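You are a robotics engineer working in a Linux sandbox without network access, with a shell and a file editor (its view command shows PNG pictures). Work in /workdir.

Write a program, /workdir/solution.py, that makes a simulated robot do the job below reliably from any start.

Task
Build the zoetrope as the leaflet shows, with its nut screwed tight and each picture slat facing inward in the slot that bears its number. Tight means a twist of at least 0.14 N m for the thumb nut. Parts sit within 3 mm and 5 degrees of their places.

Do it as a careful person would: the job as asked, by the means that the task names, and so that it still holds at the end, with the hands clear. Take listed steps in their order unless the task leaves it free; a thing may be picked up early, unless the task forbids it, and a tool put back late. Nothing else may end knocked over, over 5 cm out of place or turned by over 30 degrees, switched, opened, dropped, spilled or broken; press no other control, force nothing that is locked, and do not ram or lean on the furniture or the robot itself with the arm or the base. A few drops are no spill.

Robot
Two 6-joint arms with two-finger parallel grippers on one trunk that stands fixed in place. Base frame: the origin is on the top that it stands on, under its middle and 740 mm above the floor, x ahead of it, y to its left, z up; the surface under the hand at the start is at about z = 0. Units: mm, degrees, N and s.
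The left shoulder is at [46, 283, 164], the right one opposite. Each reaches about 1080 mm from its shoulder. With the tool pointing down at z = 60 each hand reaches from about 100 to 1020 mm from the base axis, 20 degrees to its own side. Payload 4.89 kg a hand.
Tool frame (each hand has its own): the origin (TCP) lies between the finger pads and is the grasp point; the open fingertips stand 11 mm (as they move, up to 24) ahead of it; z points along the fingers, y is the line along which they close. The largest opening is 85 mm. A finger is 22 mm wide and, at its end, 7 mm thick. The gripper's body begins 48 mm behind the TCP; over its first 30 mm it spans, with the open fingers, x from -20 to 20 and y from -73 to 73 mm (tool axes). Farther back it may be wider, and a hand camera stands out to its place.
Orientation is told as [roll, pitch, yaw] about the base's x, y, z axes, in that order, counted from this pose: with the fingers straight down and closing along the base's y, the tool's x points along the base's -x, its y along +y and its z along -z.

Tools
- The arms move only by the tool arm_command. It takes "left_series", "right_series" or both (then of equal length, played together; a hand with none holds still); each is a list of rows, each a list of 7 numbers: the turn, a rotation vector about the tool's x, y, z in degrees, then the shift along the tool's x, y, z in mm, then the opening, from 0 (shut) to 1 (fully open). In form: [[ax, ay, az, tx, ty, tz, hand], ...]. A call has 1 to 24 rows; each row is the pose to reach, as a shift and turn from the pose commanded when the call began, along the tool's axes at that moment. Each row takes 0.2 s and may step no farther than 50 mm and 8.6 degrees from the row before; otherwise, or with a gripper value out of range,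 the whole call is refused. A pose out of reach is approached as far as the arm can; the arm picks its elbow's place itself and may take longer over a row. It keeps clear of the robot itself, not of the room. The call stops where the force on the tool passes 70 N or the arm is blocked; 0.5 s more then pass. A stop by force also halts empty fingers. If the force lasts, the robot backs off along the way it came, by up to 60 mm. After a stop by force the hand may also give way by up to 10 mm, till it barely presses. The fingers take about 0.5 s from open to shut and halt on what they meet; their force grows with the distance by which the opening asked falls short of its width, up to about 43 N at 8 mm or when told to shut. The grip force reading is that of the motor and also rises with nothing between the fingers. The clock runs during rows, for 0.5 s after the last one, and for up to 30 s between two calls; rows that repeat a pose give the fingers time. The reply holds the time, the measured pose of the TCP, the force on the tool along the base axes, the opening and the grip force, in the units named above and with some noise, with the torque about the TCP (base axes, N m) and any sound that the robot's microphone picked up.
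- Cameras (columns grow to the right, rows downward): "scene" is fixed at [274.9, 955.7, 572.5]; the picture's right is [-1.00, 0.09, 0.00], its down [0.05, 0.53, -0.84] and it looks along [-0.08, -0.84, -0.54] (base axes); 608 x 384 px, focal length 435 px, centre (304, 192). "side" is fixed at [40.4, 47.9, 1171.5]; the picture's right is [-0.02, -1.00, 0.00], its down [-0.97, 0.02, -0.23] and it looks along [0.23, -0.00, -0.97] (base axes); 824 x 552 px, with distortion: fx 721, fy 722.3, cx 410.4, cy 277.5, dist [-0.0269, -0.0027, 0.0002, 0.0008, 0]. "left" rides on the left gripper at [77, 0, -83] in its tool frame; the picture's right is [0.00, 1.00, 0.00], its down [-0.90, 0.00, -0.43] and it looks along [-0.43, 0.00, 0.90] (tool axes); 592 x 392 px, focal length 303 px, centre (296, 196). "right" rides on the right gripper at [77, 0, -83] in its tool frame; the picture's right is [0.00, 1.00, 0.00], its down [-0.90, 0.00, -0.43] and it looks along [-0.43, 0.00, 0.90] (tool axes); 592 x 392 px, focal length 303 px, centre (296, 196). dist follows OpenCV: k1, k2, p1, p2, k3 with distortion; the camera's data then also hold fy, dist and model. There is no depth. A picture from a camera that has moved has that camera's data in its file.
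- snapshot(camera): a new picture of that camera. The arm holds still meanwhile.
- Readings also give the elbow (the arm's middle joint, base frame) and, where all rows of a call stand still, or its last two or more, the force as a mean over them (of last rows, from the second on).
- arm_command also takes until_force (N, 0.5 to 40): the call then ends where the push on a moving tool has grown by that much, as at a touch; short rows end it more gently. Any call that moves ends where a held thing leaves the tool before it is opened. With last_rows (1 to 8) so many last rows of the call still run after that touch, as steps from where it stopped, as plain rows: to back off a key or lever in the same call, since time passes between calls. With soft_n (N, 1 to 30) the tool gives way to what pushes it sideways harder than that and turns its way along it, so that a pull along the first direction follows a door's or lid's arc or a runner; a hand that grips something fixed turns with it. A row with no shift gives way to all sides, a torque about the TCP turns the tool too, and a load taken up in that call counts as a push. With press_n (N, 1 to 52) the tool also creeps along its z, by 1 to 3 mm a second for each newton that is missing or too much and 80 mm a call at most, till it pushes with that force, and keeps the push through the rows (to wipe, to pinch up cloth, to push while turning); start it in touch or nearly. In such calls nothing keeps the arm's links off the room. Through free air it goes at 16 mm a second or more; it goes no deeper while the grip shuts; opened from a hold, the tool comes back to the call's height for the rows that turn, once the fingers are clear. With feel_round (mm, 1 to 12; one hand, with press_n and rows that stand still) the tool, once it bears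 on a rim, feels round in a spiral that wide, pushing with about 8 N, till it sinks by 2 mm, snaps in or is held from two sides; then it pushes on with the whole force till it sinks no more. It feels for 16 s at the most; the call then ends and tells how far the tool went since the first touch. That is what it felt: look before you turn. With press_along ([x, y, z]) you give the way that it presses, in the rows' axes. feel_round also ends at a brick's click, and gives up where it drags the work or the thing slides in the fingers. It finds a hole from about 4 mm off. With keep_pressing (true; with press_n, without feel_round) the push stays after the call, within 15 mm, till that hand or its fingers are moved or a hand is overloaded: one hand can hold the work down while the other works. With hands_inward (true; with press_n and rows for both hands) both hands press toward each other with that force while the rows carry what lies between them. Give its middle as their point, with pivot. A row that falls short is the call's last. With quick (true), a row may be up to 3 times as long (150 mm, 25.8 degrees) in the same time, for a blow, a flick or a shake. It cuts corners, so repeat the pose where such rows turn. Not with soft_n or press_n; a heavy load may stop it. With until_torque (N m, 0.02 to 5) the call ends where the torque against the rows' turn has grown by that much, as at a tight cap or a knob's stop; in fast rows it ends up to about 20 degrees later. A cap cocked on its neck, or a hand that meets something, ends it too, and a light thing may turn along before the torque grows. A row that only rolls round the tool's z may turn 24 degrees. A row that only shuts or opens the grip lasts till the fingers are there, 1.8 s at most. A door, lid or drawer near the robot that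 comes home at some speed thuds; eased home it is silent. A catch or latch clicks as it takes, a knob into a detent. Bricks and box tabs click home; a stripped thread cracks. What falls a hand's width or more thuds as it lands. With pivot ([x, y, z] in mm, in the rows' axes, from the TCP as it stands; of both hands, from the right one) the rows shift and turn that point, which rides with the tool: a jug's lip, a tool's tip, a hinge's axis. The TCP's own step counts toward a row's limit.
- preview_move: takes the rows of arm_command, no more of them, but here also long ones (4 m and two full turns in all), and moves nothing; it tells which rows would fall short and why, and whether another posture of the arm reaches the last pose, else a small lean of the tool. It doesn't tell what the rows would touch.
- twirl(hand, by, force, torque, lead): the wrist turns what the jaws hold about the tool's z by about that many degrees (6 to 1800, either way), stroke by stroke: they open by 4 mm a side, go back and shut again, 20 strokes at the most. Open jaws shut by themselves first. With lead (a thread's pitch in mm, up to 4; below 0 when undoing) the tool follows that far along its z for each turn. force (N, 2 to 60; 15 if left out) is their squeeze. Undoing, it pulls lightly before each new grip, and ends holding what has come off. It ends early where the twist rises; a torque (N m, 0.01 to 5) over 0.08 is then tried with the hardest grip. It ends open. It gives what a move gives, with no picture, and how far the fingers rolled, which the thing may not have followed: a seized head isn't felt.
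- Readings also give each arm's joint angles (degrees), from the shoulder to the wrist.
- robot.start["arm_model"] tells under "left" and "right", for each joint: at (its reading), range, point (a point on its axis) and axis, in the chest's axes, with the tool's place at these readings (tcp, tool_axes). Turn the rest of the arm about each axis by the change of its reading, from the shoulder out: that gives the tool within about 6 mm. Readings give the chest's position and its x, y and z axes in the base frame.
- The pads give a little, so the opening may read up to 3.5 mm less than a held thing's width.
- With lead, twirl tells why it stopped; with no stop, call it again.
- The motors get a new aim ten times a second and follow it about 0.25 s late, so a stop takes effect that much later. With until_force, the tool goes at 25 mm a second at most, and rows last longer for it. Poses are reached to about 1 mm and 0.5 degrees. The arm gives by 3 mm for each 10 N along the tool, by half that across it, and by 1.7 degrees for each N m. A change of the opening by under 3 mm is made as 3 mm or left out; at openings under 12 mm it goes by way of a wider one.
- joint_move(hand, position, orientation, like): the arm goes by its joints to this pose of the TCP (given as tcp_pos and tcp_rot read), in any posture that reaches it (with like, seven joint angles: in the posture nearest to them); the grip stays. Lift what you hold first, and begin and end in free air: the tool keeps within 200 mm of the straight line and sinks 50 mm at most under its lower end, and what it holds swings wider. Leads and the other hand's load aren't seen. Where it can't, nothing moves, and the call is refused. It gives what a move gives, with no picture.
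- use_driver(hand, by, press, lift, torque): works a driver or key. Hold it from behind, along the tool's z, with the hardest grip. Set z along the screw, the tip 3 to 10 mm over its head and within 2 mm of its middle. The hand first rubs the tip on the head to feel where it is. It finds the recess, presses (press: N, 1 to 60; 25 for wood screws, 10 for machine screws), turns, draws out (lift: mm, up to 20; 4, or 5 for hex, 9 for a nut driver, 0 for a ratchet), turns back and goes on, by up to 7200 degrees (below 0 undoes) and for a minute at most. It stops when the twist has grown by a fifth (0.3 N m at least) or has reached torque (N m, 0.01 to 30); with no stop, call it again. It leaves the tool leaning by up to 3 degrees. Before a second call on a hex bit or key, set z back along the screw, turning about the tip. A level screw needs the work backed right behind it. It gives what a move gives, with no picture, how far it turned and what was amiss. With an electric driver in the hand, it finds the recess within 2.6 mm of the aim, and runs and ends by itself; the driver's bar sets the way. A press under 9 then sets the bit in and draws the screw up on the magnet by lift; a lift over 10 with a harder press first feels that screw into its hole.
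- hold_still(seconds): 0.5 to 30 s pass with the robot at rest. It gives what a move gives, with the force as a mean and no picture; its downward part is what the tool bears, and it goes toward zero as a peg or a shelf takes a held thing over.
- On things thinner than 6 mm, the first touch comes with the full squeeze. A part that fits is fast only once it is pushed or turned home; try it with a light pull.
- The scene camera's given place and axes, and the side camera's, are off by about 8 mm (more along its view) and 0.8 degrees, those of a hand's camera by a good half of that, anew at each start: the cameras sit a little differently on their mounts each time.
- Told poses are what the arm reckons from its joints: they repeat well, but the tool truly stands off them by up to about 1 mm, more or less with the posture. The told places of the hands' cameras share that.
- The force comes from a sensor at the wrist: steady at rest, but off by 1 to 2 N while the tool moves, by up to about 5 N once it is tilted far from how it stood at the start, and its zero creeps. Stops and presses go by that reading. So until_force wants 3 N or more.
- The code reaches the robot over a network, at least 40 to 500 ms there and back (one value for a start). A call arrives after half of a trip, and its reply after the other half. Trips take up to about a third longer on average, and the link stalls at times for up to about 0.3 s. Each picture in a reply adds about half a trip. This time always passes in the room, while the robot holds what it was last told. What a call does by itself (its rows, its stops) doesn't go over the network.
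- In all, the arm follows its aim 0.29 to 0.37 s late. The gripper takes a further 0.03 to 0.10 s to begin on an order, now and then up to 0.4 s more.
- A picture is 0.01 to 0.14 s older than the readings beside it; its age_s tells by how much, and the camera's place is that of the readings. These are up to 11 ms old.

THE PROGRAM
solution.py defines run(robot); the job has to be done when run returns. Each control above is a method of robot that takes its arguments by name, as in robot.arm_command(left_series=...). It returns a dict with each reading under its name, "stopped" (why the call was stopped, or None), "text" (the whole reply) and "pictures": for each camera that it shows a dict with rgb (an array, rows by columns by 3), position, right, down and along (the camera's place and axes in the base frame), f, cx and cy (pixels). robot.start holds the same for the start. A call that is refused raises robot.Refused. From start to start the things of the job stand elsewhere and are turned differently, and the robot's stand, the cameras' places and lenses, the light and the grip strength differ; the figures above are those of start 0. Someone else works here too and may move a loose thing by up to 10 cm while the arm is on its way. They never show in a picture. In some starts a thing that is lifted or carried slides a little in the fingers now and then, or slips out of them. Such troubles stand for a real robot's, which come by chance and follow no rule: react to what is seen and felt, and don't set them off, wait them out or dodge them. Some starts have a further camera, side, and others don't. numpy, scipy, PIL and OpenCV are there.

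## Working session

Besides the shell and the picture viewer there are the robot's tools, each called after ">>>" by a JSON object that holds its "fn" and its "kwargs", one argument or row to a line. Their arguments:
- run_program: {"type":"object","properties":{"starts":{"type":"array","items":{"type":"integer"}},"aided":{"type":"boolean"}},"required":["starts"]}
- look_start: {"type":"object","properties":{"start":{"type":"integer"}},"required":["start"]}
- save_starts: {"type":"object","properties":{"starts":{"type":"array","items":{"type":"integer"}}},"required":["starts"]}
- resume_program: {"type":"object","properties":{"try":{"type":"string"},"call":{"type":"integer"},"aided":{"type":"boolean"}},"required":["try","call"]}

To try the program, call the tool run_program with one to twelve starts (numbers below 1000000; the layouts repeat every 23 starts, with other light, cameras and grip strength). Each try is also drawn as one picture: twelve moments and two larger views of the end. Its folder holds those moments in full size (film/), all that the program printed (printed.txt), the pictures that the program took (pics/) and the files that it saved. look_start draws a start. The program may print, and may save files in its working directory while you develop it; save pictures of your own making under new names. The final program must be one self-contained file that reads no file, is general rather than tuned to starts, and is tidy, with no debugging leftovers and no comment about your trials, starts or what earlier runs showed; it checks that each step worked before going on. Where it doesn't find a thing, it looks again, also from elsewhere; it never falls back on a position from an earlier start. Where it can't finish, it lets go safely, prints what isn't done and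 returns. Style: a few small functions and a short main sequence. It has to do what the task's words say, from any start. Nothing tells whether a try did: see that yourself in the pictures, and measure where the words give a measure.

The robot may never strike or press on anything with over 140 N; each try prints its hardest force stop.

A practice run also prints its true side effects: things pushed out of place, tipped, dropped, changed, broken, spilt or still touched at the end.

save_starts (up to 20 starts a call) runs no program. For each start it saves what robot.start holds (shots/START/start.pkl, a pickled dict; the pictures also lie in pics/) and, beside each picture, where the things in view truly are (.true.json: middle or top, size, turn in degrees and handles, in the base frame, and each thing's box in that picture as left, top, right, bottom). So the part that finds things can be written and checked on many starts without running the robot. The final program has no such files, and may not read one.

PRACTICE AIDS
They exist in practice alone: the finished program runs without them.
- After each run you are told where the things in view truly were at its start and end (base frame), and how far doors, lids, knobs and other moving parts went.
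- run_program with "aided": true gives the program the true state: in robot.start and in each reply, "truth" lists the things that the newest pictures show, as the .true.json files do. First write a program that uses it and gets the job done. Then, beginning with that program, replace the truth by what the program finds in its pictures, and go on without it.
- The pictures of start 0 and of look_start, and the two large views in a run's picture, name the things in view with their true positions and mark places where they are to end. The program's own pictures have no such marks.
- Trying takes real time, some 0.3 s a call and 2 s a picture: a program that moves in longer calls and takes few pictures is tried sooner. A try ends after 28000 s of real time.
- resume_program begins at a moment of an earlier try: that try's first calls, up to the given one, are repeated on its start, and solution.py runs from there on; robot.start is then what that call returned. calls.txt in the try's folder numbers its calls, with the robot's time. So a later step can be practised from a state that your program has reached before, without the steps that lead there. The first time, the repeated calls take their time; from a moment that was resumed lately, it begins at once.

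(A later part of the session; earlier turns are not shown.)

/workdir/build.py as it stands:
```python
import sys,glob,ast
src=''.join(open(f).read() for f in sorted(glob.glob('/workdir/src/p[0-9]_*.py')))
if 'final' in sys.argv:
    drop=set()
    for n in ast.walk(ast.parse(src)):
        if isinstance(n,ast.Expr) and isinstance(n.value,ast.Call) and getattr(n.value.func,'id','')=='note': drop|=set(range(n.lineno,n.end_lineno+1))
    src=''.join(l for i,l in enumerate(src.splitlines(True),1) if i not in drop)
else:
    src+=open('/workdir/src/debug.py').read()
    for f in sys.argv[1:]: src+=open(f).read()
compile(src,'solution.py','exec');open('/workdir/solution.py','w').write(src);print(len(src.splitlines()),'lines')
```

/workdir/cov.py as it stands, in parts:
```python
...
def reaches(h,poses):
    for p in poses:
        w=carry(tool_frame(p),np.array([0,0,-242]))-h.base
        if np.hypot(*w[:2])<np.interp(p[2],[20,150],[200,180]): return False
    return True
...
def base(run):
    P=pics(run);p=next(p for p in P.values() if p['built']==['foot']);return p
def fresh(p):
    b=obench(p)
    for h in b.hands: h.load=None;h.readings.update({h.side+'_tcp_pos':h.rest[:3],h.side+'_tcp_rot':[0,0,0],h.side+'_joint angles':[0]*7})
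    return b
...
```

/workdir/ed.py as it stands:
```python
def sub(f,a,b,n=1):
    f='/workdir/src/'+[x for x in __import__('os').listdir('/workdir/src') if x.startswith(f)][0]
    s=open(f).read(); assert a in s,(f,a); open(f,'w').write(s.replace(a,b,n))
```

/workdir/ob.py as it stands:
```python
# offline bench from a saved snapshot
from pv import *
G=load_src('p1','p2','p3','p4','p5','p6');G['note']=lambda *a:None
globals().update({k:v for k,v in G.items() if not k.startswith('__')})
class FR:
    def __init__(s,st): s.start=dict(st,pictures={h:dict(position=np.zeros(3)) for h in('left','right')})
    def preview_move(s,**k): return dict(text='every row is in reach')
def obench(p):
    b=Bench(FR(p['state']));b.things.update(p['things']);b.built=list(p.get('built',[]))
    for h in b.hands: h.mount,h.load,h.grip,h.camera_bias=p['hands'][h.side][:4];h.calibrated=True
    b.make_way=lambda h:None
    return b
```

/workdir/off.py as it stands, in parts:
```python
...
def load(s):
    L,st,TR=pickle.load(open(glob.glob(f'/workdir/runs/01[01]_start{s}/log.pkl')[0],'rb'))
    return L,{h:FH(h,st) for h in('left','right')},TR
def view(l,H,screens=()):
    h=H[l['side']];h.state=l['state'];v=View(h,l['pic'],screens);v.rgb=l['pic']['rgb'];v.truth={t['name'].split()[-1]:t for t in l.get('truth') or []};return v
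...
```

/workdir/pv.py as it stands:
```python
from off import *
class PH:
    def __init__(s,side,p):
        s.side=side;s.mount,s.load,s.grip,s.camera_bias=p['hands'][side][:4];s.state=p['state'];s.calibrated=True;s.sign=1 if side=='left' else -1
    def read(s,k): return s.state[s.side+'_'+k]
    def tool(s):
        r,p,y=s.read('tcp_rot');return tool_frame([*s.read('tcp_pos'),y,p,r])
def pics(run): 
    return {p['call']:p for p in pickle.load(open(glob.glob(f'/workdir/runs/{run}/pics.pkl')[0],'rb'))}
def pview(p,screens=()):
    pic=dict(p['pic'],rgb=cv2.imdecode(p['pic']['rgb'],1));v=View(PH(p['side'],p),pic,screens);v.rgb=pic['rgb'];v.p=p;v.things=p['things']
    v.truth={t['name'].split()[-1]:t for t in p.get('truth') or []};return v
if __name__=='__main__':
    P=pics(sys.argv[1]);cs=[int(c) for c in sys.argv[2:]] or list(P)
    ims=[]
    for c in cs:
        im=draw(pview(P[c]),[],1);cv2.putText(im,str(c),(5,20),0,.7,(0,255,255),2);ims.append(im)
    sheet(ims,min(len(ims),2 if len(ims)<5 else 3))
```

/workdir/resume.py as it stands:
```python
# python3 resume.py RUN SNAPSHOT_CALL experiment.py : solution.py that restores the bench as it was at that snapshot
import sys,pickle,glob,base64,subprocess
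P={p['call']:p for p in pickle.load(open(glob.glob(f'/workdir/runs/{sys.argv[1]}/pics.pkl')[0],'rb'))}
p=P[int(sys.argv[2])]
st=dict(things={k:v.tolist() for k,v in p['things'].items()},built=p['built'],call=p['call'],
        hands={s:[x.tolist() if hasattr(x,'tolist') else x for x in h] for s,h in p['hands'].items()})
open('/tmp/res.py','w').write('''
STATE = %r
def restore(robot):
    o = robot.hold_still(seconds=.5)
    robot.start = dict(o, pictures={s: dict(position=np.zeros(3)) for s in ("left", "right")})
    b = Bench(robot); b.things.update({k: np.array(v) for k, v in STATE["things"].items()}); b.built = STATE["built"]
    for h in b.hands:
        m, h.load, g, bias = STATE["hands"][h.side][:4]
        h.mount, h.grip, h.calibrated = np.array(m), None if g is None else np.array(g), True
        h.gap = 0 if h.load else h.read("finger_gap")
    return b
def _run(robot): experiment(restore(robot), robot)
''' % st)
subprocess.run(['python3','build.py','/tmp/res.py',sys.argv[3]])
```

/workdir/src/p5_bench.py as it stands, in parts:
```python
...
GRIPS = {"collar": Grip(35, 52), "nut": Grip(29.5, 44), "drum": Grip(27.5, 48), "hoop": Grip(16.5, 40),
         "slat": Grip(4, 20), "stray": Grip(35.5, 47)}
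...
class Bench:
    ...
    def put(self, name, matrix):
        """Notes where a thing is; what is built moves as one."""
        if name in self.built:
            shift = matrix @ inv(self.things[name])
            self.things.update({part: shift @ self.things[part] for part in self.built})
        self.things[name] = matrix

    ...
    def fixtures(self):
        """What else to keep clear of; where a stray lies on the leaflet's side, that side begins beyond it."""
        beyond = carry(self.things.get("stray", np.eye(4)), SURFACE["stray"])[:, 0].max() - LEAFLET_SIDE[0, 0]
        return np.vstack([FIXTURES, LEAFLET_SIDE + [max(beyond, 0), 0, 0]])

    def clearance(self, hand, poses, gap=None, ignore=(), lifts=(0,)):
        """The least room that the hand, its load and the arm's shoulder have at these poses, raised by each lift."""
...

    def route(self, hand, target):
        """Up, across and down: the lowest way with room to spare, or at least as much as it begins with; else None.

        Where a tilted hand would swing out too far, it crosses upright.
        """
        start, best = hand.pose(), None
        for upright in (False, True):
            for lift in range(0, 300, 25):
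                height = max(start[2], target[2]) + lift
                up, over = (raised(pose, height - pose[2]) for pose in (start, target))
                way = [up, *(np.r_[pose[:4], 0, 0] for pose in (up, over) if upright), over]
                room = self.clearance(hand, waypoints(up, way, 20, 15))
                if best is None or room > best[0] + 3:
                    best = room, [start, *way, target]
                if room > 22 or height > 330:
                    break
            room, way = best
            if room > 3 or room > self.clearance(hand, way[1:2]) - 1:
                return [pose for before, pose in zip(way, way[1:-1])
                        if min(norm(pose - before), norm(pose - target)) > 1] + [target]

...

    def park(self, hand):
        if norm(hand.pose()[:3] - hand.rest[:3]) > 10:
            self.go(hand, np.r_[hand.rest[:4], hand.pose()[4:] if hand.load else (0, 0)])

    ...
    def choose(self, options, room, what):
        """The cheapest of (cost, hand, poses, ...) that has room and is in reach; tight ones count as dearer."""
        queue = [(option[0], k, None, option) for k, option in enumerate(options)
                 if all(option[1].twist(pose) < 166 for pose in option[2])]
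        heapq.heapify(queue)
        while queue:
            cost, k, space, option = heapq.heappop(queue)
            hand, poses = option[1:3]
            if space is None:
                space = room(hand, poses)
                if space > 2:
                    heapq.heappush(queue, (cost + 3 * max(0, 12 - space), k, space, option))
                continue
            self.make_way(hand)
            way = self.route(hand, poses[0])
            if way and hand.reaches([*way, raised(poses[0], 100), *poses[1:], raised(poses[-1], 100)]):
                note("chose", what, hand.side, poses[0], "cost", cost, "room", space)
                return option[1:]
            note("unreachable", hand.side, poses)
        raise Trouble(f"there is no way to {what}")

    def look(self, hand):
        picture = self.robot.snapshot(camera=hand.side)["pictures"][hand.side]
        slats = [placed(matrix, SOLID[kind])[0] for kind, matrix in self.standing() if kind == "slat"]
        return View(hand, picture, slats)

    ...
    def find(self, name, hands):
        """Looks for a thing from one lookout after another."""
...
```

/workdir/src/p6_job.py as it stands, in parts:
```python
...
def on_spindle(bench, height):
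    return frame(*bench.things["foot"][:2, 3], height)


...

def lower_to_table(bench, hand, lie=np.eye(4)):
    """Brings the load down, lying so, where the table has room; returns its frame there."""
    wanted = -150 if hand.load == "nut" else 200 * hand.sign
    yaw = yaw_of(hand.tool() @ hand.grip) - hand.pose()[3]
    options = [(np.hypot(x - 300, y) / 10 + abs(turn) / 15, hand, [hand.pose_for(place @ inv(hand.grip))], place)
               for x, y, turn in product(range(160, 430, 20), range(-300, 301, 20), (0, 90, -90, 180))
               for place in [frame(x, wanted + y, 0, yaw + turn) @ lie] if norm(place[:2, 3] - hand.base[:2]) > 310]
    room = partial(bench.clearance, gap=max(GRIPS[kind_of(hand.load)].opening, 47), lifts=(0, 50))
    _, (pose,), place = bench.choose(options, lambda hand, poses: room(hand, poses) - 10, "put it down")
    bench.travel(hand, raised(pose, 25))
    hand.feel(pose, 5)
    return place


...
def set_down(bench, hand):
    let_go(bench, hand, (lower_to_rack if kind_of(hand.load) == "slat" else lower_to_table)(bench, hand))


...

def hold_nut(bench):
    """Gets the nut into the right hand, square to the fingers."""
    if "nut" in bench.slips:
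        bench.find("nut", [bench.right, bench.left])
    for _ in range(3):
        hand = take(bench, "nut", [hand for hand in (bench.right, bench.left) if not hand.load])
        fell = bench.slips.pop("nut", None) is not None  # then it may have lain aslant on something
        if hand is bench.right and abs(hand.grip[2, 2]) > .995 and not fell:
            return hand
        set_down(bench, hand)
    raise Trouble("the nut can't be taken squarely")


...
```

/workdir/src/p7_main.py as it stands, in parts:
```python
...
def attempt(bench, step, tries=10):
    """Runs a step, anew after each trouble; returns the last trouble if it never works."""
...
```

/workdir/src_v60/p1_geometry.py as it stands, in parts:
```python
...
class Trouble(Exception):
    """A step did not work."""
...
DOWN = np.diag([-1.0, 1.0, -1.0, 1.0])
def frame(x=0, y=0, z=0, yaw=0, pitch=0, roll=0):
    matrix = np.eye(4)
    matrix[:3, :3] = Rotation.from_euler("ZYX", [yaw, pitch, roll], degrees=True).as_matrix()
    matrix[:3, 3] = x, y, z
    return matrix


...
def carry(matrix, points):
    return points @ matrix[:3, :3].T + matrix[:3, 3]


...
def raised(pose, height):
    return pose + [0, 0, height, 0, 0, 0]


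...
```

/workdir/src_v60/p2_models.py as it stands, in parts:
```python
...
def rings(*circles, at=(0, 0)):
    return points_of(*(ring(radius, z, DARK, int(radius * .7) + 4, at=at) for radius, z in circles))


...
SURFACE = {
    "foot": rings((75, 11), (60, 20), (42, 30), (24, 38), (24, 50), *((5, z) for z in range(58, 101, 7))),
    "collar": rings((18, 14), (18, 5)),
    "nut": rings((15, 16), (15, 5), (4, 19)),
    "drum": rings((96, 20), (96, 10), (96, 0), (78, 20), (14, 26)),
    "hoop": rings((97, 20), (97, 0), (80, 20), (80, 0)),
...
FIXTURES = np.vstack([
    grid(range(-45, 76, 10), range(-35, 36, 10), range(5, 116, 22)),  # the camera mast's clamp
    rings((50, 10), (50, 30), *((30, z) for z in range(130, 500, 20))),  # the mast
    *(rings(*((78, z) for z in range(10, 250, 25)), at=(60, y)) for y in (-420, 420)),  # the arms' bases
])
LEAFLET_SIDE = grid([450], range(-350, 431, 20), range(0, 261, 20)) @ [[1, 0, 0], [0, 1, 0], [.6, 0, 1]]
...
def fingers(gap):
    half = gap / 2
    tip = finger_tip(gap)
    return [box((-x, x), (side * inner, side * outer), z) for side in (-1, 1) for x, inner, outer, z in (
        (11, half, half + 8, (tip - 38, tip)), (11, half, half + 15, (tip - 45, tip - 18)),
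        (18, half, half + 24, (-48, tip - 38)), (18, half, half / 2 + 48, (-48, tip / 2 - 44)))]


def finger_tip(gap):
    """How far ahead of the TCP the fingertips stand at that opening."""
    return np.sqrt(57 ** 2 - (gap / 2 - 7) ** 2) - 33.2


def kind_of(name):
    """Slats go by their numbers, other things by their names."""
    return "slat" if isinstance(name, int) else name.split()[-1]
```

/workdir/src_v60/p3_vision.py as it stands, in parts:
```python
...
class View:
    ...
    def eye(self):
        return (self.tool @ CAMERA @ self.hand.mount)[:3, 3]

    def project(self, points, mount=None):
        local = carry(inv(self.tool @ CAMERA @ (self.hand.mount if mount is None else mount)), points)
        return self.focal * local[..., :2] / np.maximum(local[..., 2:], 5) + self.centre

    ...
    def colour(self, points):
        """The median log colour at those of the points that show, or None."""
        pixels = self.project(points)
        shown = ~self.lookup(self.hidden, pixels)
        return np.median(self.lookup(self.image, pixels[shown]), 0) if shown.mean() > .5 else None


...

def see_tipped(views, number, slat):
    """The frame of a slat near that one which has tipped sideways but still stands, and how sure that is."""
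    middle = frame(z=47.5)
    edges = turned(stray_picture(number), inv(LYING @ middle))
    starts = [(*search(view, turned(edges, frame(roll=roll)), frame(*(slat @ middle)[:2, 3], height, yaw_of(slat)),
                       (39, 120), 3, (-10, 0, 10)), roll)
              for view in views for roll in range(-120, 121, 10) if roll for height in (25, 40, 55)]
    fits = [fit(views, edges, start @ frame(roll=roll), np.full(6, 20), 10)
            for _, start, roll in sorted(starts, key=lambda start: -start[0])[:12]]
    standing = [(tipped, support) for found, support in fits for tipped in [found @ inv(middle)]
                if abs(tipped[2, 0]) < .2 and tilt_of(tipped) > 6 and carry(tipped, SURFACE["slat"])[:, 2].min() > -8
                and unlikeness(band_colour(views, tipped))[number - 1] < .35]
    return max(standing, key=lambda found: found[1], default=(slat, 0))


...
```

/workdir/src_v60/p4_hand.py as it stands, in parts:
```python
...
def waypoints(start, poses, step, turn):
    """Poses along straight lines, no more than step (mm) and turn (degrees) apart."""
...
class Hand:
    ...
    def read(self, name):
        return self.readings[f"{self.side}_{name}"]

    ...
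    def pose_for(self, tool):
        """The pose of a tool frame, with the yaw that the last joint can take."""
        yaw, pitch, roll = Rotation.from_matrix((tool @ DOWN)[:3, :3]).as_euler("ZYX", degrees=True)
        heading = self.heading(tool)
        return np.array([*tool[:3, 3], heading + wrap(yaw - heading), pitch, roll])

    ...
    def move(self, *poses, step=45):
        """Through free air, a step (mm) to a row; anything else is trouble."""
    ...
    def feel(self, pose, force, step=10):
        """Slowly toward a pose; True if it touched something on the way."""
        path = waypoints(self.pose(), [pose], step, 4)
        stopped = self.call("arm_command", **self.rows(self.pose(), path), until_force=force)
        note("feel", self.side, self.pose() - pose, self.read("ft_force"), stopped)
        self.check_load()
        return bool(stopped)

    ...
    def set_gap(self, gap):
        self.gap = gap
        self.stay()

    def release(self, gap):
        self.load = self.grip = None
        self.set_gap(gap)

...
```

```bash
cd /workdir; export OMP_NUM_THREADS=1; sed -n '/STEP the drum/,$p' runs/064_start213/log.txt | grep -v "pic \|get a view\|65.9\]\]" | cut -c1-200 | sed -n '20,62p'; python3 - <<'E'
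import pickle,numpy as np
for s in (215,218):
    P=pickle.load(open(f'runs/064_start{s}/pics.pkl','rb'))
    for p in P[-44:-37]:
        st=p['state']
        print(s,p['call'],p['side'],st['right_tcp_pos'],st['right_tcp_rot'],st['right_joint angles'],st['left_tcp_pos'],st['left_tcp_rot'])
E
sed -n '/STEP the hoop/,/STEP standing/p' runs/064_start218/log.txt | cut -c1-200 | tail -14
```

```text
178 #140 chose take the nut right [156.0 -53.4 24.5 -45.0 0.00 0.00] cost 35.2 room 2.50
183 #144 measure nut right <[154.9 -53.2 0.00 0.00 0.00 0.00]> support 0.72 moved 1.16
189 #148 feel right [0.64 0.44 -0.20 0.20 -0.10 0.10] [0.20 -0.20 0.70] None
189 #148 before closing [155.5 -52.8 24.3 -44.8 -0.10 0.10] [0.20 -0.20 0.70]
190 #149 closed nut 29.1 20.5 [0.10 0.00 0.20]
192 #153 chose put it down right [400.0 10.0 24.5 0.00 0.00 0.00] cost 19.2 room 11.9
200 #157 feel right [0.55 -0.40 0.50 -0.10 0.10 -0.10] [0.30 0.10 -0.20] None
202 #160 chose take the nut right [400.0 10.0 24.5 30.0 0.00 0.00] cost 0.55 room 12.2
206 #164 measure nut right <[398.5 8.98 0.00 45.0 0.00 0.00]> support 0.56 moved 1.82
211 #168 feel right [-0.19 -0.08 -0.30 -0.20 -0.20 0.10] [0.30 -0.20 0.40] None
211 #168 before closing [398.3 8.90 24.2 29.8 -0.20 0.10] [0.30 -0.20 0.40]
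212 #169 closed nut 29.1 21.2 [-0.10 0.00 1.10]
224 #178 measure foot left <[296.0 65.8 0.00 0.00 0.00 0.00]> support 0.94 moved 0.62
224 #178 unreachable left [[273.5 431.1 33.0 105.0 35.0 0.00]]
224 #178 unreachable left [[272.1 430.5 33.0 120.0 35.0 0.00]]
224 #178 unreachable left [[270.9 429.6 33.0 135.0 35.0 0.00]]
224 #179 chose take the drum left [280.1 422.6 33.0 -30.0 35.0 0.00] cost 5.19 room 15.6
230 #183 measure drum left <[275.6 428.3 0.00 -4.01 0.00 0.00]> support 1.00 moved 2.85
235 #187 feel left [0.10 -0.02 0.20 -0.19 0.00 -0.50] [0.90 1.00 -1.30] None
235 #187 before closing [280.5 425.0 33.2 -34.2 35.0 -0.50] [0.90 1.00 -1.30]
236 #188 closed drum 28.2 20.6 [1.00 0.70 -1.20]
238 #192 chose put the drum on left [301.3 62.8 97.3 -30.0 35.0 0.00] cost 0.75 room 39.5
243 #195 grip drum <[-14.1 -0.00 30.8 144.8 29.8 160.7]> seen <[-13.9 -0.40 30.4 144.9 29.8 161.1]> 0.97
247 #197 feel left [-0.07 -0.00 0.31 0.28 0.39 -0.16] [0.20 1.40 -1.10] None
247 #197 lower drum [0 0] short 0.31
248 #198 reply arm_command [head pan, tilt: [6.4, 65.9] stopped in row 1 (left hand): the force on the tool changed by as much as was asked; the commanded pose now lies on the row's line, as far along
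248 #198 feel left [-0.20 0.00 4.00 -0.10 -0.10 -0.10] [0.80 0.60 -4.10] stopped in row 1 (left hand): the force on the tool changed by as much as was asked; the commanded pose now lies on the row's l
251 #200 STEP the nut
255 #203 chose put the nut on right [295.9 65.8 122.4 -0.00 0.00 0.00] cost 2.53 room 92.5
260 #206 measure drum right <[295.6 66.3 64.0 0.72 0.00 0.00]> support 0.90 moved 0.63
263 #208 reply arm_command [head pan, tilt: [6.4, 65.9] stopped in row 2 (right hand): the force on the tool changed by as much as was asked; the commanded pose now lies on the row's line, as far alon
263 #208 feel right [0.23 0.00 7.10 0.00 -0.30 0.10] [0.00 0.30 1.50] stopped in row 2 (right hand): the force on the tool changed by as much as was asked; the commanded pose now lies on the row's lin
280 #209 nut felt [0 0] [0.33 -3.40 0.90 -0.90 -0.50 0.40]
281 #211 measure drum right <[295.7 66.6 64.0 0.72 0.00 0.00]> support 0.90 moved 0.28
284 #213 reply arm_command [head pan, tilt: [6.4, 65.9] stopped in row 3 (right hand): the force on the tool changed by as much as was asked; the commanded pose now lies on the row's line, as far alon
284 #213 feel right [0.08 0.32 6.80 -0.30 0.30 0.10] [0.20 0.40 1.10] stopped in row 3 (right hand): the force on the tool changed by as much as was asked; the commanded pose now lies on the row's lin
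302 #214 nut felt [1.60 0.00] [1.18 -2.48 1.10 -0.90 -0.20 0.00]
303 #216 measure drum right <[295.1 66.3 64.0 0.76 0.00 0.00]> support 0.94 moved 0.61
306 #218 reply arm_command [head pan, tilt: [6.4, 65.9] stopped in row 2 (right hand): the force on the tool changed by as much as was asked; the commanded pose now lies on the row's line, as far alon
306 #218 feel right [-0.33 0.56 6.70 0.00 -0.20 0.00] [0.00 0.70 1.20] stopped in row 2 (right hand): the force on the tool changed by as much as was asked; the commanded pose now lies on the row's li
323 #219 nut felt [0.80 1.39] [2.97 0.86 0.60 -1.10 0.10 0.50]
324 #221 measure drum right <[295.5 66.8 64.0 0.74 0.00 0.00]> support 0.92 moved 0.64
327 #223 reply arm_command [head pan, tilt: [6.4, 65.9] stopped in row 2 (right hand): the force on the tool changed by as much as was asked; the commanded pose now lies on the row's line, as far alon
215 698 right [331.1, 224.7, 209.1] [-0.1, 0.0, 15.0] [56.2, 28.7, 0.0, 73.9, 102.5, 90.1, 41.2] [521.2, 349.6, 379.4] [-0.1, 0.0, -0.3]
215 701 right [330.9, 223.2, 175.9] [1.2, 0.0, 15.0] [55.8, 29.2, 0.0, 78.4, 108.4, 89.1, 40.8] [521.2, 349.6, 379.4] [-0.1, 0.0, -0.3]
215 707 right [388.9, 141.5, 237.2] [0.2, 25.0, 5.5] [42.2, 30.9, 0.0, 64.5, 75.0, 75.3, 34.0] [521.3, 349.7, 379.5] [-0.1, 0.0, -0.3]
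215 710 right [350.5, 172.5, 237.6] [0.0, 25.3, 96.0] [57.8, 36.4, 0.0, 55.8, 71.8, 105.3, -35.4] [521.2, 349.7, 379.4] [-0.1, 0.0, -0.3]
215 712 left [350.4, 171.8, 337.0] [-0.1, 25.1, 95.8] [57.7, 37.9, 0.0, 38.6, 56.3, 105.3, -35.4] [521.2, 349.6, 379.4] [-0.1, 0.0, -0.3]
215 713 right [350.4, 171.8, 337.0] [-0.1, 25.1, 95.8] [57.7, 37.9, 0.0, 38.6, 56.3, 105.3, -35.4] [521.2, 349.6, 379.4] [-0.1, 0.0, -0.3]
215 715 left [350.4, 171.8, 336.5] [-0.1, 25.3, 95.8] [57.8, 38.0, 0.0, 38.5, 56.2, 105.3, -35.3] [521.2, 349.6, 379.4] [-0.1, 0.0, -0.3]
218 578 right [338.0, 210.6, 211.5] [-0.1, 0.5, 14.9] [54.9, 27.4, 0.0, 75.5, 102.4, 89.7, 40.0] [521.0, 350.2, 379.3] [-0.3, 0.0, 0.1]
218 581 right [337.7, 210.2, 178.6] [1.3, 0.5, 14.9] [54.5, 28.0, 0.0, 79.8, 108.1, 88.7, 39.6] [521.0, 350.2, 379.3] [-0.3, 0.0, 0.1]
218 587 right [395.6, 127.9, 237.3] [0.3, 24.9, 4.7] [40.9, 29.7, 0.0, 66.4, 75.7, 75.4, 33.5] [521.0, 350.2, 379.4] [-0.3, 0.0, 0.1]
218 590 right [358.4, 159.9, 236.6] [0.3, 25.2, 94.5] [56.5, 35.2, 0.0, 57.7, 72.4, 105.0, -35.2] [520.9, 350.2, 379.3] [-0.3, 0.0, 0.1]
218 592 left [357.6, 159.7, 340.1] [0.2, 25.1, 94.4] [56.5, 36.7, 0.0, 40.2, 56.4, 104.9, -35.2] [521.0, 350.1, 379.3] [-0.3, 0.0, 0.1]
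218 593 right [357.6, 159.7, 340.1] [0.2, 25.1, 94.4] [56.5, 36.7, 0.0, 40.2, 56.4, 104.9, -35.2] [521.0, 350.1, 379.3] [-0.3, 0.0, 0.1]
218 595 left [357.6, 159.8, 340.7] [0.3, 25.2, 94.4] [56.5, 36.9, 0.0, 39.7, 56.0, 105.0, -35.1] [520.9, 350.2, 379.4] [-0.3, 0.0, 0.1]
891 #569 before closing [210.6 -220.9 27.6 15.0 -0.10 0.40] [0.00 -0.20 -0.10]
893 #570 closed hoop 15.5 30.4 [0.50 0.10 0.50]
893 #571 pic closed
894 #573 pic lifted
894 #574 chose put the hoop on right [337.5 210.9 176.5 15.0 0.00 0.00] cost 2.03 room 70.8
899 #578 measure drum right <[360.9 125.2 64.0 15.7 0.00 0.00]> support 0.67 moved 0.46
899 #578 grip hoop <[-0.10 -88.5 27.5 -165.0 0.00 180.0]> seen <[-0.57 -88.6 26.6 -165.0 0.59 178.9]> 0.65
905 #580 feel right [0.00 0.06 1.14 -0.11 0.21 0.09] [0.00 0.20 -1.00] None
905 #581 grip hoop <[-0.57 -88.6 26.6 -165.0 0.59 178.9]> seen <[-0.38 -88.7 26.2 -165.0 0.72 178.8]> 0.70
905 #581 hoop <[360.5 125.1 150.4 -0.11 0.10 -0.10]> <[360.9 125.2 149.0 0.00 0.00 0.00]>
907 #584 chose get a view right [395.3 127.9 237.2 4.34 25.0 0.00] cost 0 room 55.5
910 #588 chose get a view right [358.3 159.6 237.2 94.3 25.0 -0.00] cost 0 room 55.6
913 #590 hoop seen <[360.5 124.9 148.5 0.00 0.00 0.00]> <[360.9 125.2 149.0 0.00 0.00 0.00]> 0.88
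913 #590 STEP standing the slats upright
```

```bash
cd /workdir; export OMP_NUM_THREADS=1; python3 - <<'E'
from pv import *
P=pics('064_start213')
ims=[]
cs=[c for c in P if 120<c<207 and P[c]['side']=='right']
print(cs)
for c in (126,131,144,150,164,170):
    im=cv2.imdecode(P[c]['pic']['rgb'],1)[:,:,::-1]
    v=pview(P[c])
    if c in (126,144,164):
        px=v.project(P[c]['things']['nut'][:3,3][None]+[0,0,8])[0]
    else: px=v.project((v.tool@np.array([0,0,15,1]))[None,:3])[0]
    x,y=px.astype(int); r=60
    im=cv2.copyMakeBorder(np.ascontiguousarray(im),r,r,r,r,0)[y:y+2*r,x:x+2*r]
    im=cv2.resize(im,None,fx=4,fy=4,interpolation=cv2.INTER_CUBIC);cv2.putText(im,str(c),(5,20),0,.7,(0,255,255),2);ims.append(im)
cv2.imwrite('v/a.png',np.vstack([np.hstack(ims[::2]),np.hstack(ims[1::2])]))
E
grep -n "closed nut" runs/064*/log.txt runs/060*/log.txt| cut -c1-80; cat cov.py
```

```text
[126, 131, 134, 139, 144, 150, 152, 164, 170, 172, 206]
runs/064_start209/log.txt:60:118 #98 closed nut 29.1 21.7 [0.40 -0.20 0.10]
runs/064_start210/log.txt:63:125 #101 closed nut 29.3 42.5 [-0.30 -0.30 0.30]
runs/064_start211/log.txt:67:149 #105 closed nut 29.7 22.3 [0.80 -0.10 0.70]
runs/064_start212/log.txt:64:159 #106 closed nut 30.0 31.7 [0.20 0.10 0.20]
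runs/064_start213/log.txt:125:134 #108 closed nut 29.1 20.2 [1.30 0.30 -0.90]
runs/064_start213/log.txt:151:167 #130 closed nut 28.8 20.6 [0.30 0.10 0.40]
runs/064_start213/log.txt:173:190 #149 closed nut 29.1 20.5 [0.10 0.00 0.20]
runs/064_start213/log.txt:197:212 #169 closed nut 29.1 21.2 [-0.10 0.00 1.10]
runs/064_start214/log.txt:60:130 #98 closed nut 30.0 36.2 [-0.80 -0.20 0.00]
runs/064_start215/log.txt:60:119 #98 closed nut 29.6 36.5 [0.30 -0.80 0.30]
runs/064_start216/log.txt:63:119 #102 closed nut 29.1 37.7 [0.20 -0.30 0.70]
runs/064_start217/log.txt:64:117 #103 closed nut 30.1 41.6 [0.00 -0.10 1.70]
runs/064_start218/log.txt:63:110 #101 closed nut 29.3 31.0 [0.00 -0.10 -0.10]
runs/060_start230/log.txt:66:116 #100 closed nut 29.6 21.2 [-0.80 -0.10 0.20]
runs/060_start231/log.txt:108:207 #155 closed nut 29.6 20.7 [-0.20 -1.10 0.40]
runs/060_start232/log.txt:65:144 #99 closed nut 29.3 33.7 [0.80 -0.10 0.80]
runs/060_start233/log.txt:67:126 #101 closed nut 29.0 43.2 [-0.30 0.40 0.20]
runs/060_start234/log.txt:64:132 #99 closed nut 29.6 34.0 [-0.50 0.30 0.60]
runs/060_start234/log.txt:76:154 #119 closed nut 28.9 34.4 [-0.20 0.40 0.70]
runs/060_start235/log.txt:64:163 #100 closed nut 30.0 40.9 [0.00 0.50 0.50]
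runs/060_start236/log.txt:70:126 #108 closed nut 29.1 23.1 [-0.60 -0.70 0.80]
runs/060_start236/log.txt:94:160 #137 closed nut 29.1 22.5 [-0.50 0.00 0.40]
runs/060_start237/log.txt:70:127 #104 closed nut 29.9 39.2 [-1.10 -0.10 0.40]
runs/060_start238/log.txt:70:116 #107 closed nut 29.6 20.8 [-0.20 0.30 0.10]
runs/060_start239/log.txt:64:147 #100 closed nut 29.2 34.7 [-0.30 0.40 -0.40]
runs/060_start240/log.txt:64:127 #98 closed nut 0.00 17.0 [-0.80 0.60 1.30]
runs/060_start240/log.txt:79:152 #122 closed nut 28.8 20.9 [0.70 0.40 1.00]
runs/060_start241/log.txt:64:143 #99 closed nut 29.6 21.8 [-0.20 -0.50 0.80]
from ob import *
def reaches(h,poses):
    for p in poses:
        w=carry(tool_frame(p),np.array([0,0,-242]))-h.base
        if np.hypot(*w[:2])<np.interp(p[2],[20,150],[200,180]): return False
    return True
Hand.reaches=reaches
def base(run):
    P=pics(run);p=next(p for p in P.values() if p['built']==['foot']);return p
def fresh(p):
    b=obench(p)
    for h in b.hands: h.load=None;h.readings.update({h.side+'_tcp_pos':h.rest[:3],h.side+'_tcp_rot':[0,0,0],h.side+'_joint angles':[0]*7})
    return b
R={'collar':18,'nut':15,'drum':96,'hoop':97,'foot':75}
if __name__=='__main__':
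  for s in range(184,196):
    p=base(f'050_start{s}')
    for name in sys.argv[1:]:
        bad=[];n=0
        for r in (60,80,100):
            for a in range(0,360,30):
                b=fresh(p);T=frame(*(r*frame(yaw=a)[:3,0]))@b.things[name]
                if distance(placed(T,SOLID[name])[0],np.vstack([b.surfaces([name]),FIXTURES]))<6: continue
                b.things[name]=T;n+=1
                hands={'collar':[b.left,b.right],'nut':[b.right,b.left],'drum':[b.left],'hoop':b.nearest_hands('hoop')}[name]
                if name in('nut','drum','hoop'): b.things.pop('collar')
                if name=='hoop':
                    for k in range(1,13): b.things.pop(k)
                try: h,g=plan_grasp(b,name,hands,T)
                except Trouble: bad.append((T[:2,3].round().astype(int).tolist(),round(distance(placed(T,SOLID[name])[0],np.vstack([b.surfaces([name]),FIXTURES])))))
        print(s%23,name,n,bad,flush=True)
```

View /workdir/v/a.png

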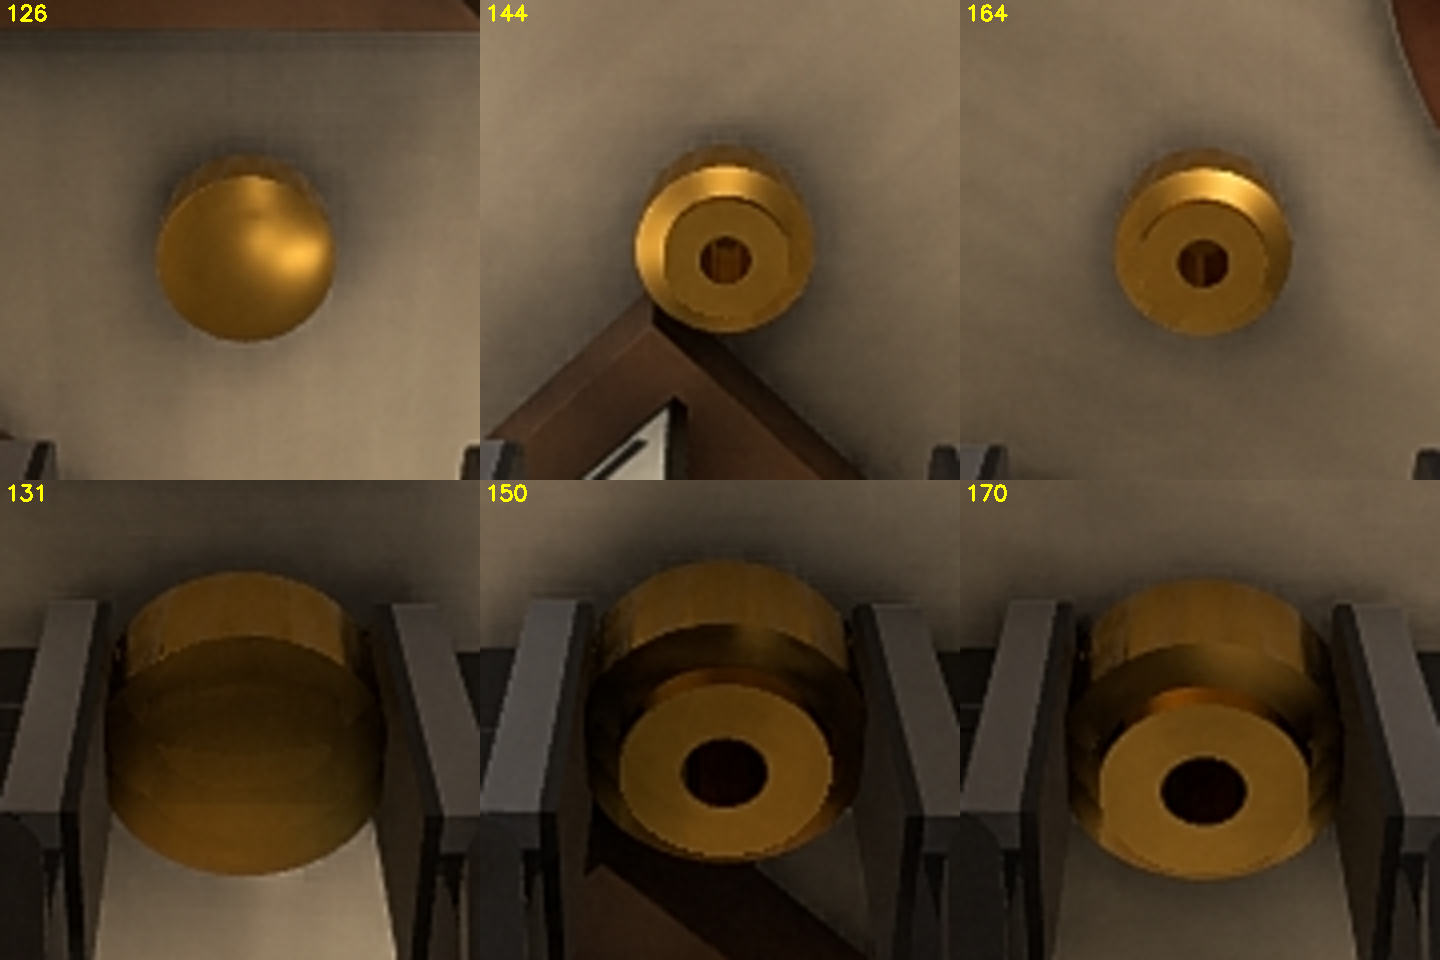

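```bash
cd /workdir; export OMP_NUM_THREADS=1; for k in nut collar drum hoop slat; do echo $k $(grep -l "the $k slipped" runs/*/log.txt | grep -v "05[1-9]_\|06[1-3]" | tr '\n' ' ' | sed 's/runs\///g; s/\/log.txt//g'); done; ls -d runs/*/log.txt | wc -l; cat ob.py; python3 - <<'E'
from ed import sub
s=open('src/p5_bench.py').read()
a=s.index('    def route(self'); b=s.index('    def park(self')
s=s[:a]+'''    def crossing(self, hand, target, floor, upright):
        """Up, across and down: the lowest way with room to spare, or at least as much as it begins with; else None."""
        start, best = hand.pose(), None
        for height in floor + np.arange(0, 300, 25):
            up, over = (raised(pose, height - pose[2]) for pose in (start, target))
            way = [up, *(np.r_[pose[:4], 0, 0] for pose in (up, over) if upright), over]
            room = self.clearance(hand, waypoints(up, way, 20, 15))
            if best is None or room > best[0] + 3:
                best = room, [start, *way, target]
            if room > 22 or height > 330:
                break
        room, way = best
        if room > 3 or room > self.clearance(hand, way[1:2]) - 1:
            return [pose for before, pose in zip(way, way[1:-1])
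                    if min(norm(pose - before), norm(pose - target)) > 1] + [target]

    def route(self, hand, target):
        """A way that the arm can go, or None. If need be the hand crosses upright, or below its target."""
        for floor, upright in product((max(hand.pose()[2], target[2]), hand.pose()[2]), (False, True)):
            way = self.crossing(hand, target, floor, upright)
            if way and hand.reaches(way):
                return way

    def go(self, hand, target):
        way = self.route(hand, target)
        if way is None:
            raise Trouble(f"there is no clear way for the {hand.side} hand")
        for pose in way:  # leg by leg: an arm that has fallen short of one must not go on with the next
            hand.move(pose)

'''+s[b:]
open('src/p5_bench.py','w').write(s)
sub('p5','''            way = self.route(hand, poses[0])
            if way and hand.reaches([*way, raised(poses[0], 100), *poses[1:], raised(poses[-1], 100)]):''','''            if hand.reaches([raised(poses[0], 100), *poses, raised(poses[-1], 100)]) and self.route(hand, poses[0]):''')
sub('p5','''        """What else to keep clear of; where a stray lies on the leaflet's side, that side begins beyond it."""
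        beyond = carry(self.things.get("stray", np.eye(4)), SURFACE["stray"])[:, 0].max() - LEAFLET_SIDE[0, 0]
        return np.vstack([FIXTURES, LEAFLET_SIDE + [max(beyond, 0), 0, 0]])''','''        """What else to keep clear of. The leaflet's side begins beyond the foot, and beyond a stray."""
        free = max(carry(self.things.get(name, np.eye(4)), SURFACE[name])[:, 0].max() for name in ("foot", "stray"))
        return np.vstack([FIXTURES, LEAFLET_SIDE + [max(free - LEAFLET_SIDE[0, 0], 0), 0, 0]])''')
sub('p3','''def see_tipped(''','''def shows_hole(view, nut):
    hole, face = (view.colour(carry(nut, rings((radius, 19)))) for radius in (2, 7))
    return hole is not None and face is not None and (face - hole).mean() > .45


def see_tipped(''')
sub('p6','''def lower_to_table(bench, hand, lie=np.eye(4)):
    """Brings the load down, lying so, where the table has room; returns its frame there."""''','''def tilted(hand, place, height, pitch):
    """The pose with the fingertips just past a point that high over the place."""
    return hand.pose_for(place @ frame(z=height, pitch=pitch) @ frame(z=finger_tip(30) - 2) @ DOWN)


def lower_to_table(bench, hand, lie=np.eye(4), tilts=()):
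    """Brings the load down, lying so, where there is room for it and for the hand's tilts; returns its frame there."""''')
sub('p6','''    options = [(np.hypot(x - 300, y) / 10 + abs(turn) / 15, hand, [hand.pose_for(place @ inv(hand.grip))], place)
               for x, y, turn in product(range(160, 430, 20), range(-300, 301, 20), (0, 90, -90, 180))
               for place in [frame(x, wanted + y, 0, yaw + turn) @ lie] if norm(place[:2, 3] - hand.base[:2]) > 310]
    room = partial(bench.clearance, gap=max(GRIPS[kind_of(hand.load)].opening, 47), lifts=(0, 50))
    _, (pose,), place = bench.choose(''','''    options = [(np.hypot(x - 300, y) / 10 + abs(turn) / 15, hand,
                [hand.pose_for(place @ inv(hand.grip)), *(tilted(hand, spot, 10, pitch) for pitch in tilts)], place)
               for x, y, turn in product(range(160, 430, 20), range(-300, 301, 20), (0, 90, -90, 180))
               for spot in [frame(x, wanted + y, 0, turn)] if norm(spot[:2, 3] - hand.base[:2]) > 310
               for place in [spot @ frame(yaw=yaw) @ lie]]
    room = partial(bench.clearance, gap=max(GRIPS[kind_of(hand.load)].opening, 47), lifts=(0, 50))
    _, (pose, *_), place = bench.choose(''')
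sub('p6','''def hold_nut(bench):
    """Gets the nut into the right hand, square to the fingers."""''','''def turn_over(bench, hand):
    """Gives the nut two quarter turns on the table. While it stands on its rim, the fingers keep it from rolling."""
    place = lower_to_table(bench, hand, tilts=(50, -40))
    pose = partial(tilted, hand, frame(*place[:3, 3], hand.pose()[3]))
    bench.slips["nut"] = place  # whatever comes of it, the nut is looked for anew
    for before, after in ((10.5, 14), (15, 9)):
        hand.release(36)
        hand.move(pose(before + 4, 0), pose(before + 4, 50), pose(before, 50))
        hand.set_gap(0)
        hand.move(pose(24, 50), pose(24, 0), pose(24, -40))
        hand.feel(pose(after, -40), 4, step=2)
    hand.release(GRIPS["nut"].opening)
    hand.move(raised(hand.pose(), 50))
    bench.put("nut", place)


def hold_nut(bench):
    """Gets the nut into the right hand, dome up and square to the fingers."""''')
sub('p6','''        if hand is bench.right and abs(hand.grip[2, 2]) > .995 and not fell:
            return hand
        set_down(bench, hand)
''','''        if hand is bench.left or abs(hand.grip[2, 2]) < .995 or fell:
            set_down(bench, hand)
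        elif shows_hole(bench.look(hand), hand.tool() @ hand.grip):
            turn_over(bench, hand)
        else:
            return hand
''')
sub('p6','''        bench.find("nut", [bench.right, bench.left])
    for _ in range(3):''','''        bench.find("nut", [bench.right, bench.left])
    for _ in range(4):''')
E
python3 build.py
cat > tn.py <<'E'
from cov import *
import time
# hole check on stored pictures
vals=[]
for f in sorted(glob.glob('runs/06[04]*/pics.pkl')):
    run=f.split('/')[1]
    for c,p in pics(run).items():
        m,load,g=p['hands'][p['side']][:3]
        if load=='nut':
            v=pview(p);nut=v.hand.tool()@g
            h,fa=(v.colour(carry(nut,rings((r,19)))) for r in (2,7))
            vals.append((run[-3:],c,None if h is None or fa is None else round(float((fa-h).mean()),2)))
print([v for v in vals if v[2] is None or v[2]>.2]); print(max(v[2] for v in vals if v[0]!='213' and v[2] is not None),len(vals))
for s in range(184,196):
    p=base(f'050_start{s}');b=fresh(p);h=b.right;h.load='nut';h.grip=inv(frame(z=24.5)@DOWN);b.things['collar']=on_spindle(b,50)
    b.travel=lambda hand,pose: print(s%23,pose.round(),end=' ');h.feel=lambda *a:0;b.make_way=lambda h:0
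    t=time.time()
    try: lower_to_table(b,h,tilts=(50,-40))
    except Trouble as e: print(s%23,e)
    print(round(time.time()-t,1))
E
python3 tn.py
```

```text
nut 043_start144 043_start145 060_start234 064_start213
collar
drum 026_start75 026_start76 028_start94 028_start95 043_start143 050_start186
hoop 048_start145
slat 017_start7 023_start48 023_start50 023_start53 023_start56 028_start100 028_start102 028_start103 028_start94 028_start95 028_start97 028_start99 043_start140 048_start144 048_start164 048_start167 048_start169 050_start184 060_start233 060_start236 060_start237 060_start238 060_start240 064_start214 064_start217
163
# offline bench from a saved snapshot
from pv import *
G=load_src('p1','p2','p3','p4','p5','p6');G['note']=lambda *a:None
globals().update({k:v for k,v in G.items() if not k.startswith('__')})
class FR:
    def __init__(s,st): s.start=dict(st,pictures={h:dict(position=np.zeros(3)) for h in('left','right')})
    def preview_move(s,**k): return dict(text='every row is in reach')
def obench(p):
    b=Bench(FR(p['state']));b.things.update(p['things']);b.built=list(p.get('built',[]))
    for h in b.hands: h.mount,h.load,h.grip,h.camera_bias=p['hands'][h.side][:4];h.calibrated=True
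    b.make_way=lambda h:None
    return b
1630 lines
[('213', 150, 1.61), ('213', 152, 1.57), ('213', 170, 1.92), ('213', 172, 1.85), ('213', 206, 1.61), ('213', 211, 1.75), ('213', 216, 1.66), ('213', 221, 1.62), ('213', 226, 1.64), ('213', 231, 1.61), ('213', 236, 1.69), ('213', 241, 1.7), ('213', 243, 1.67), ('213', 248, 1.63), ('213', 253, 1.64), ('213', 258, 1.65), ('213', 263, 1.54), ('213', 268, 1.51), ('213', 273, 1.5), ('213', 278, 1.41), ('213', 283, 1.37), ('213', 285, 1.39), ('213', 290, 1.3), ('213', 295, 1.01), ('213', 300, 0.76), ('213', 305, 0.51), ('213', 310, 0.49), ('213', 315, 0.32)]
0.08 149
0 [ 420. -450.   50.  -90.    0.    0.] 10.4
1 [ 420. -450.   50.  -90.    0.    0.] 10.2
2 [ 380. -390.   50.  -90.    0.    0.] 8.3
3 [ 380. -310.   50.  -90.    0.    0.] 5.7
4 [ 380. -450.   50.  -90.    0.    0.] 10.4
5 [ 380. -370.   50.  -90.    0.    0.] 7.7
6 there is no way to put it down
10.6
7 [ 380. -450.   50.  -90.    0.    0.] 9.6
8 there is no way to put it down
10.4
9 [ 420. -450.   50.  -90.    0.    0.] 10.3
10 [ 380. -450.   50.  -90.    0.    0.] 10.2
11 [ 380. -430.   50.  -90.    0.    0.] 9.0
```

View /workdir/start0/pics/000_side.png

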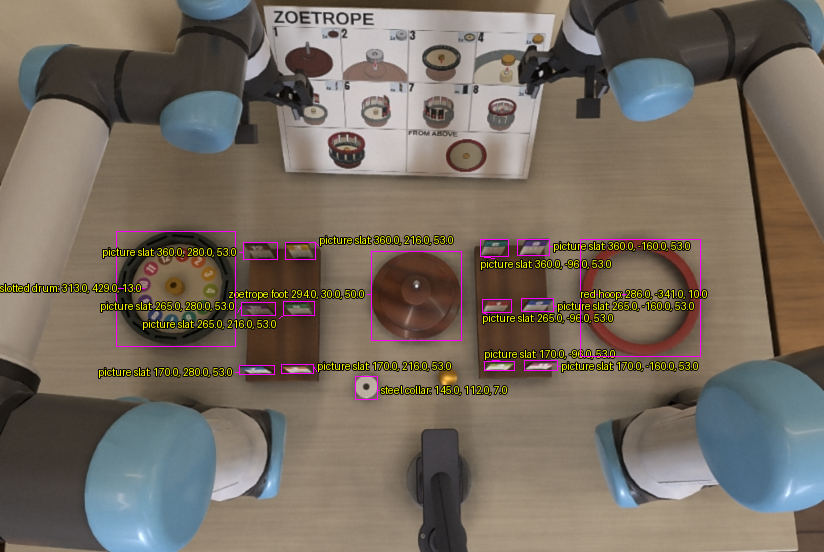

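View /workdir/runs/064_start212/film.png

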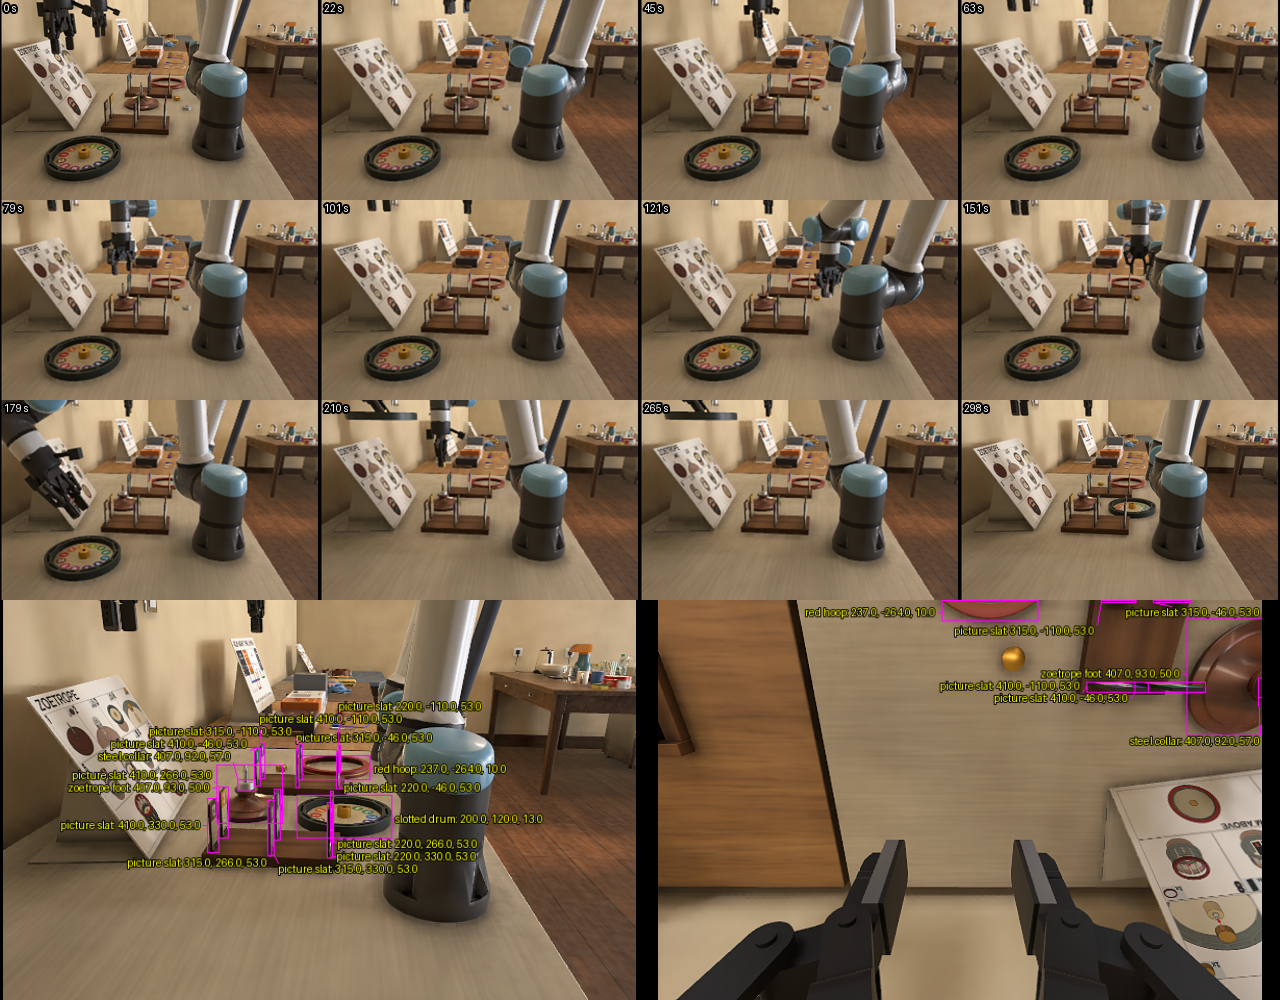

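```bash
cd /workdir; export OMP_NUM_THREADS=1; python3 - <<'E'
from ed import sub
sub('p2','range(-350, 431, 20)','range(-250, 431, 20)')
sub('p6','product(range(160, 430, 20), range(-300, 301, 20), (0, 90, -90, 180))','product(range(160, 490, 20), range(-300, 301, 20), (0, 90, -90, 180))')
E
sed -i 's/^for f in sorted(glob.glob(.runs\/06\[04\].*/for f in []:/; s/^print(\[v for v in vals.*//' tn.py; python3 tn.py
cat > exp4.py <<'E'
def experiment(bench, robot):
    bench.slips["nut"] = bench.right.tool()
    print(attempt(bench, mount_drum, 4), attempt(bench, mount_nut, 4))
E
python3 resume.py 064_start213 134 exp4.py
```

```text
0 [ 440. -350.   50.   -0.    0.    0.] 9.2
1 [ 440. -350.   50.   -0.    0.    0.] 6.9
2 [ 480. -350.   50.    0.    0.    0.] 8.3
3 [ 380. -310.   50.  -90.    0.    0.] 6.5
4 [ 460. -450.   50.    0.    0.    0.] 11.0
5 [ 480. -350.   50.    0.    0.    0.] 8.2
6 [ 480. -350.   50.    0.    0.    0.] 8.1
7 [ 460. -450.   50.    0.    0.    0.] 10.8
8 [ 440. -430.   50.    0.    0.    0.] 10.0
9 [ 440. -350.   50.   -0.    0.    0.] 7.1
10 [ 460. -450.   50.    0.    0.    0.] 11.2
11 [ 400. -350.   50.  -90.    0.    0.] 8.9
1645 lines
```

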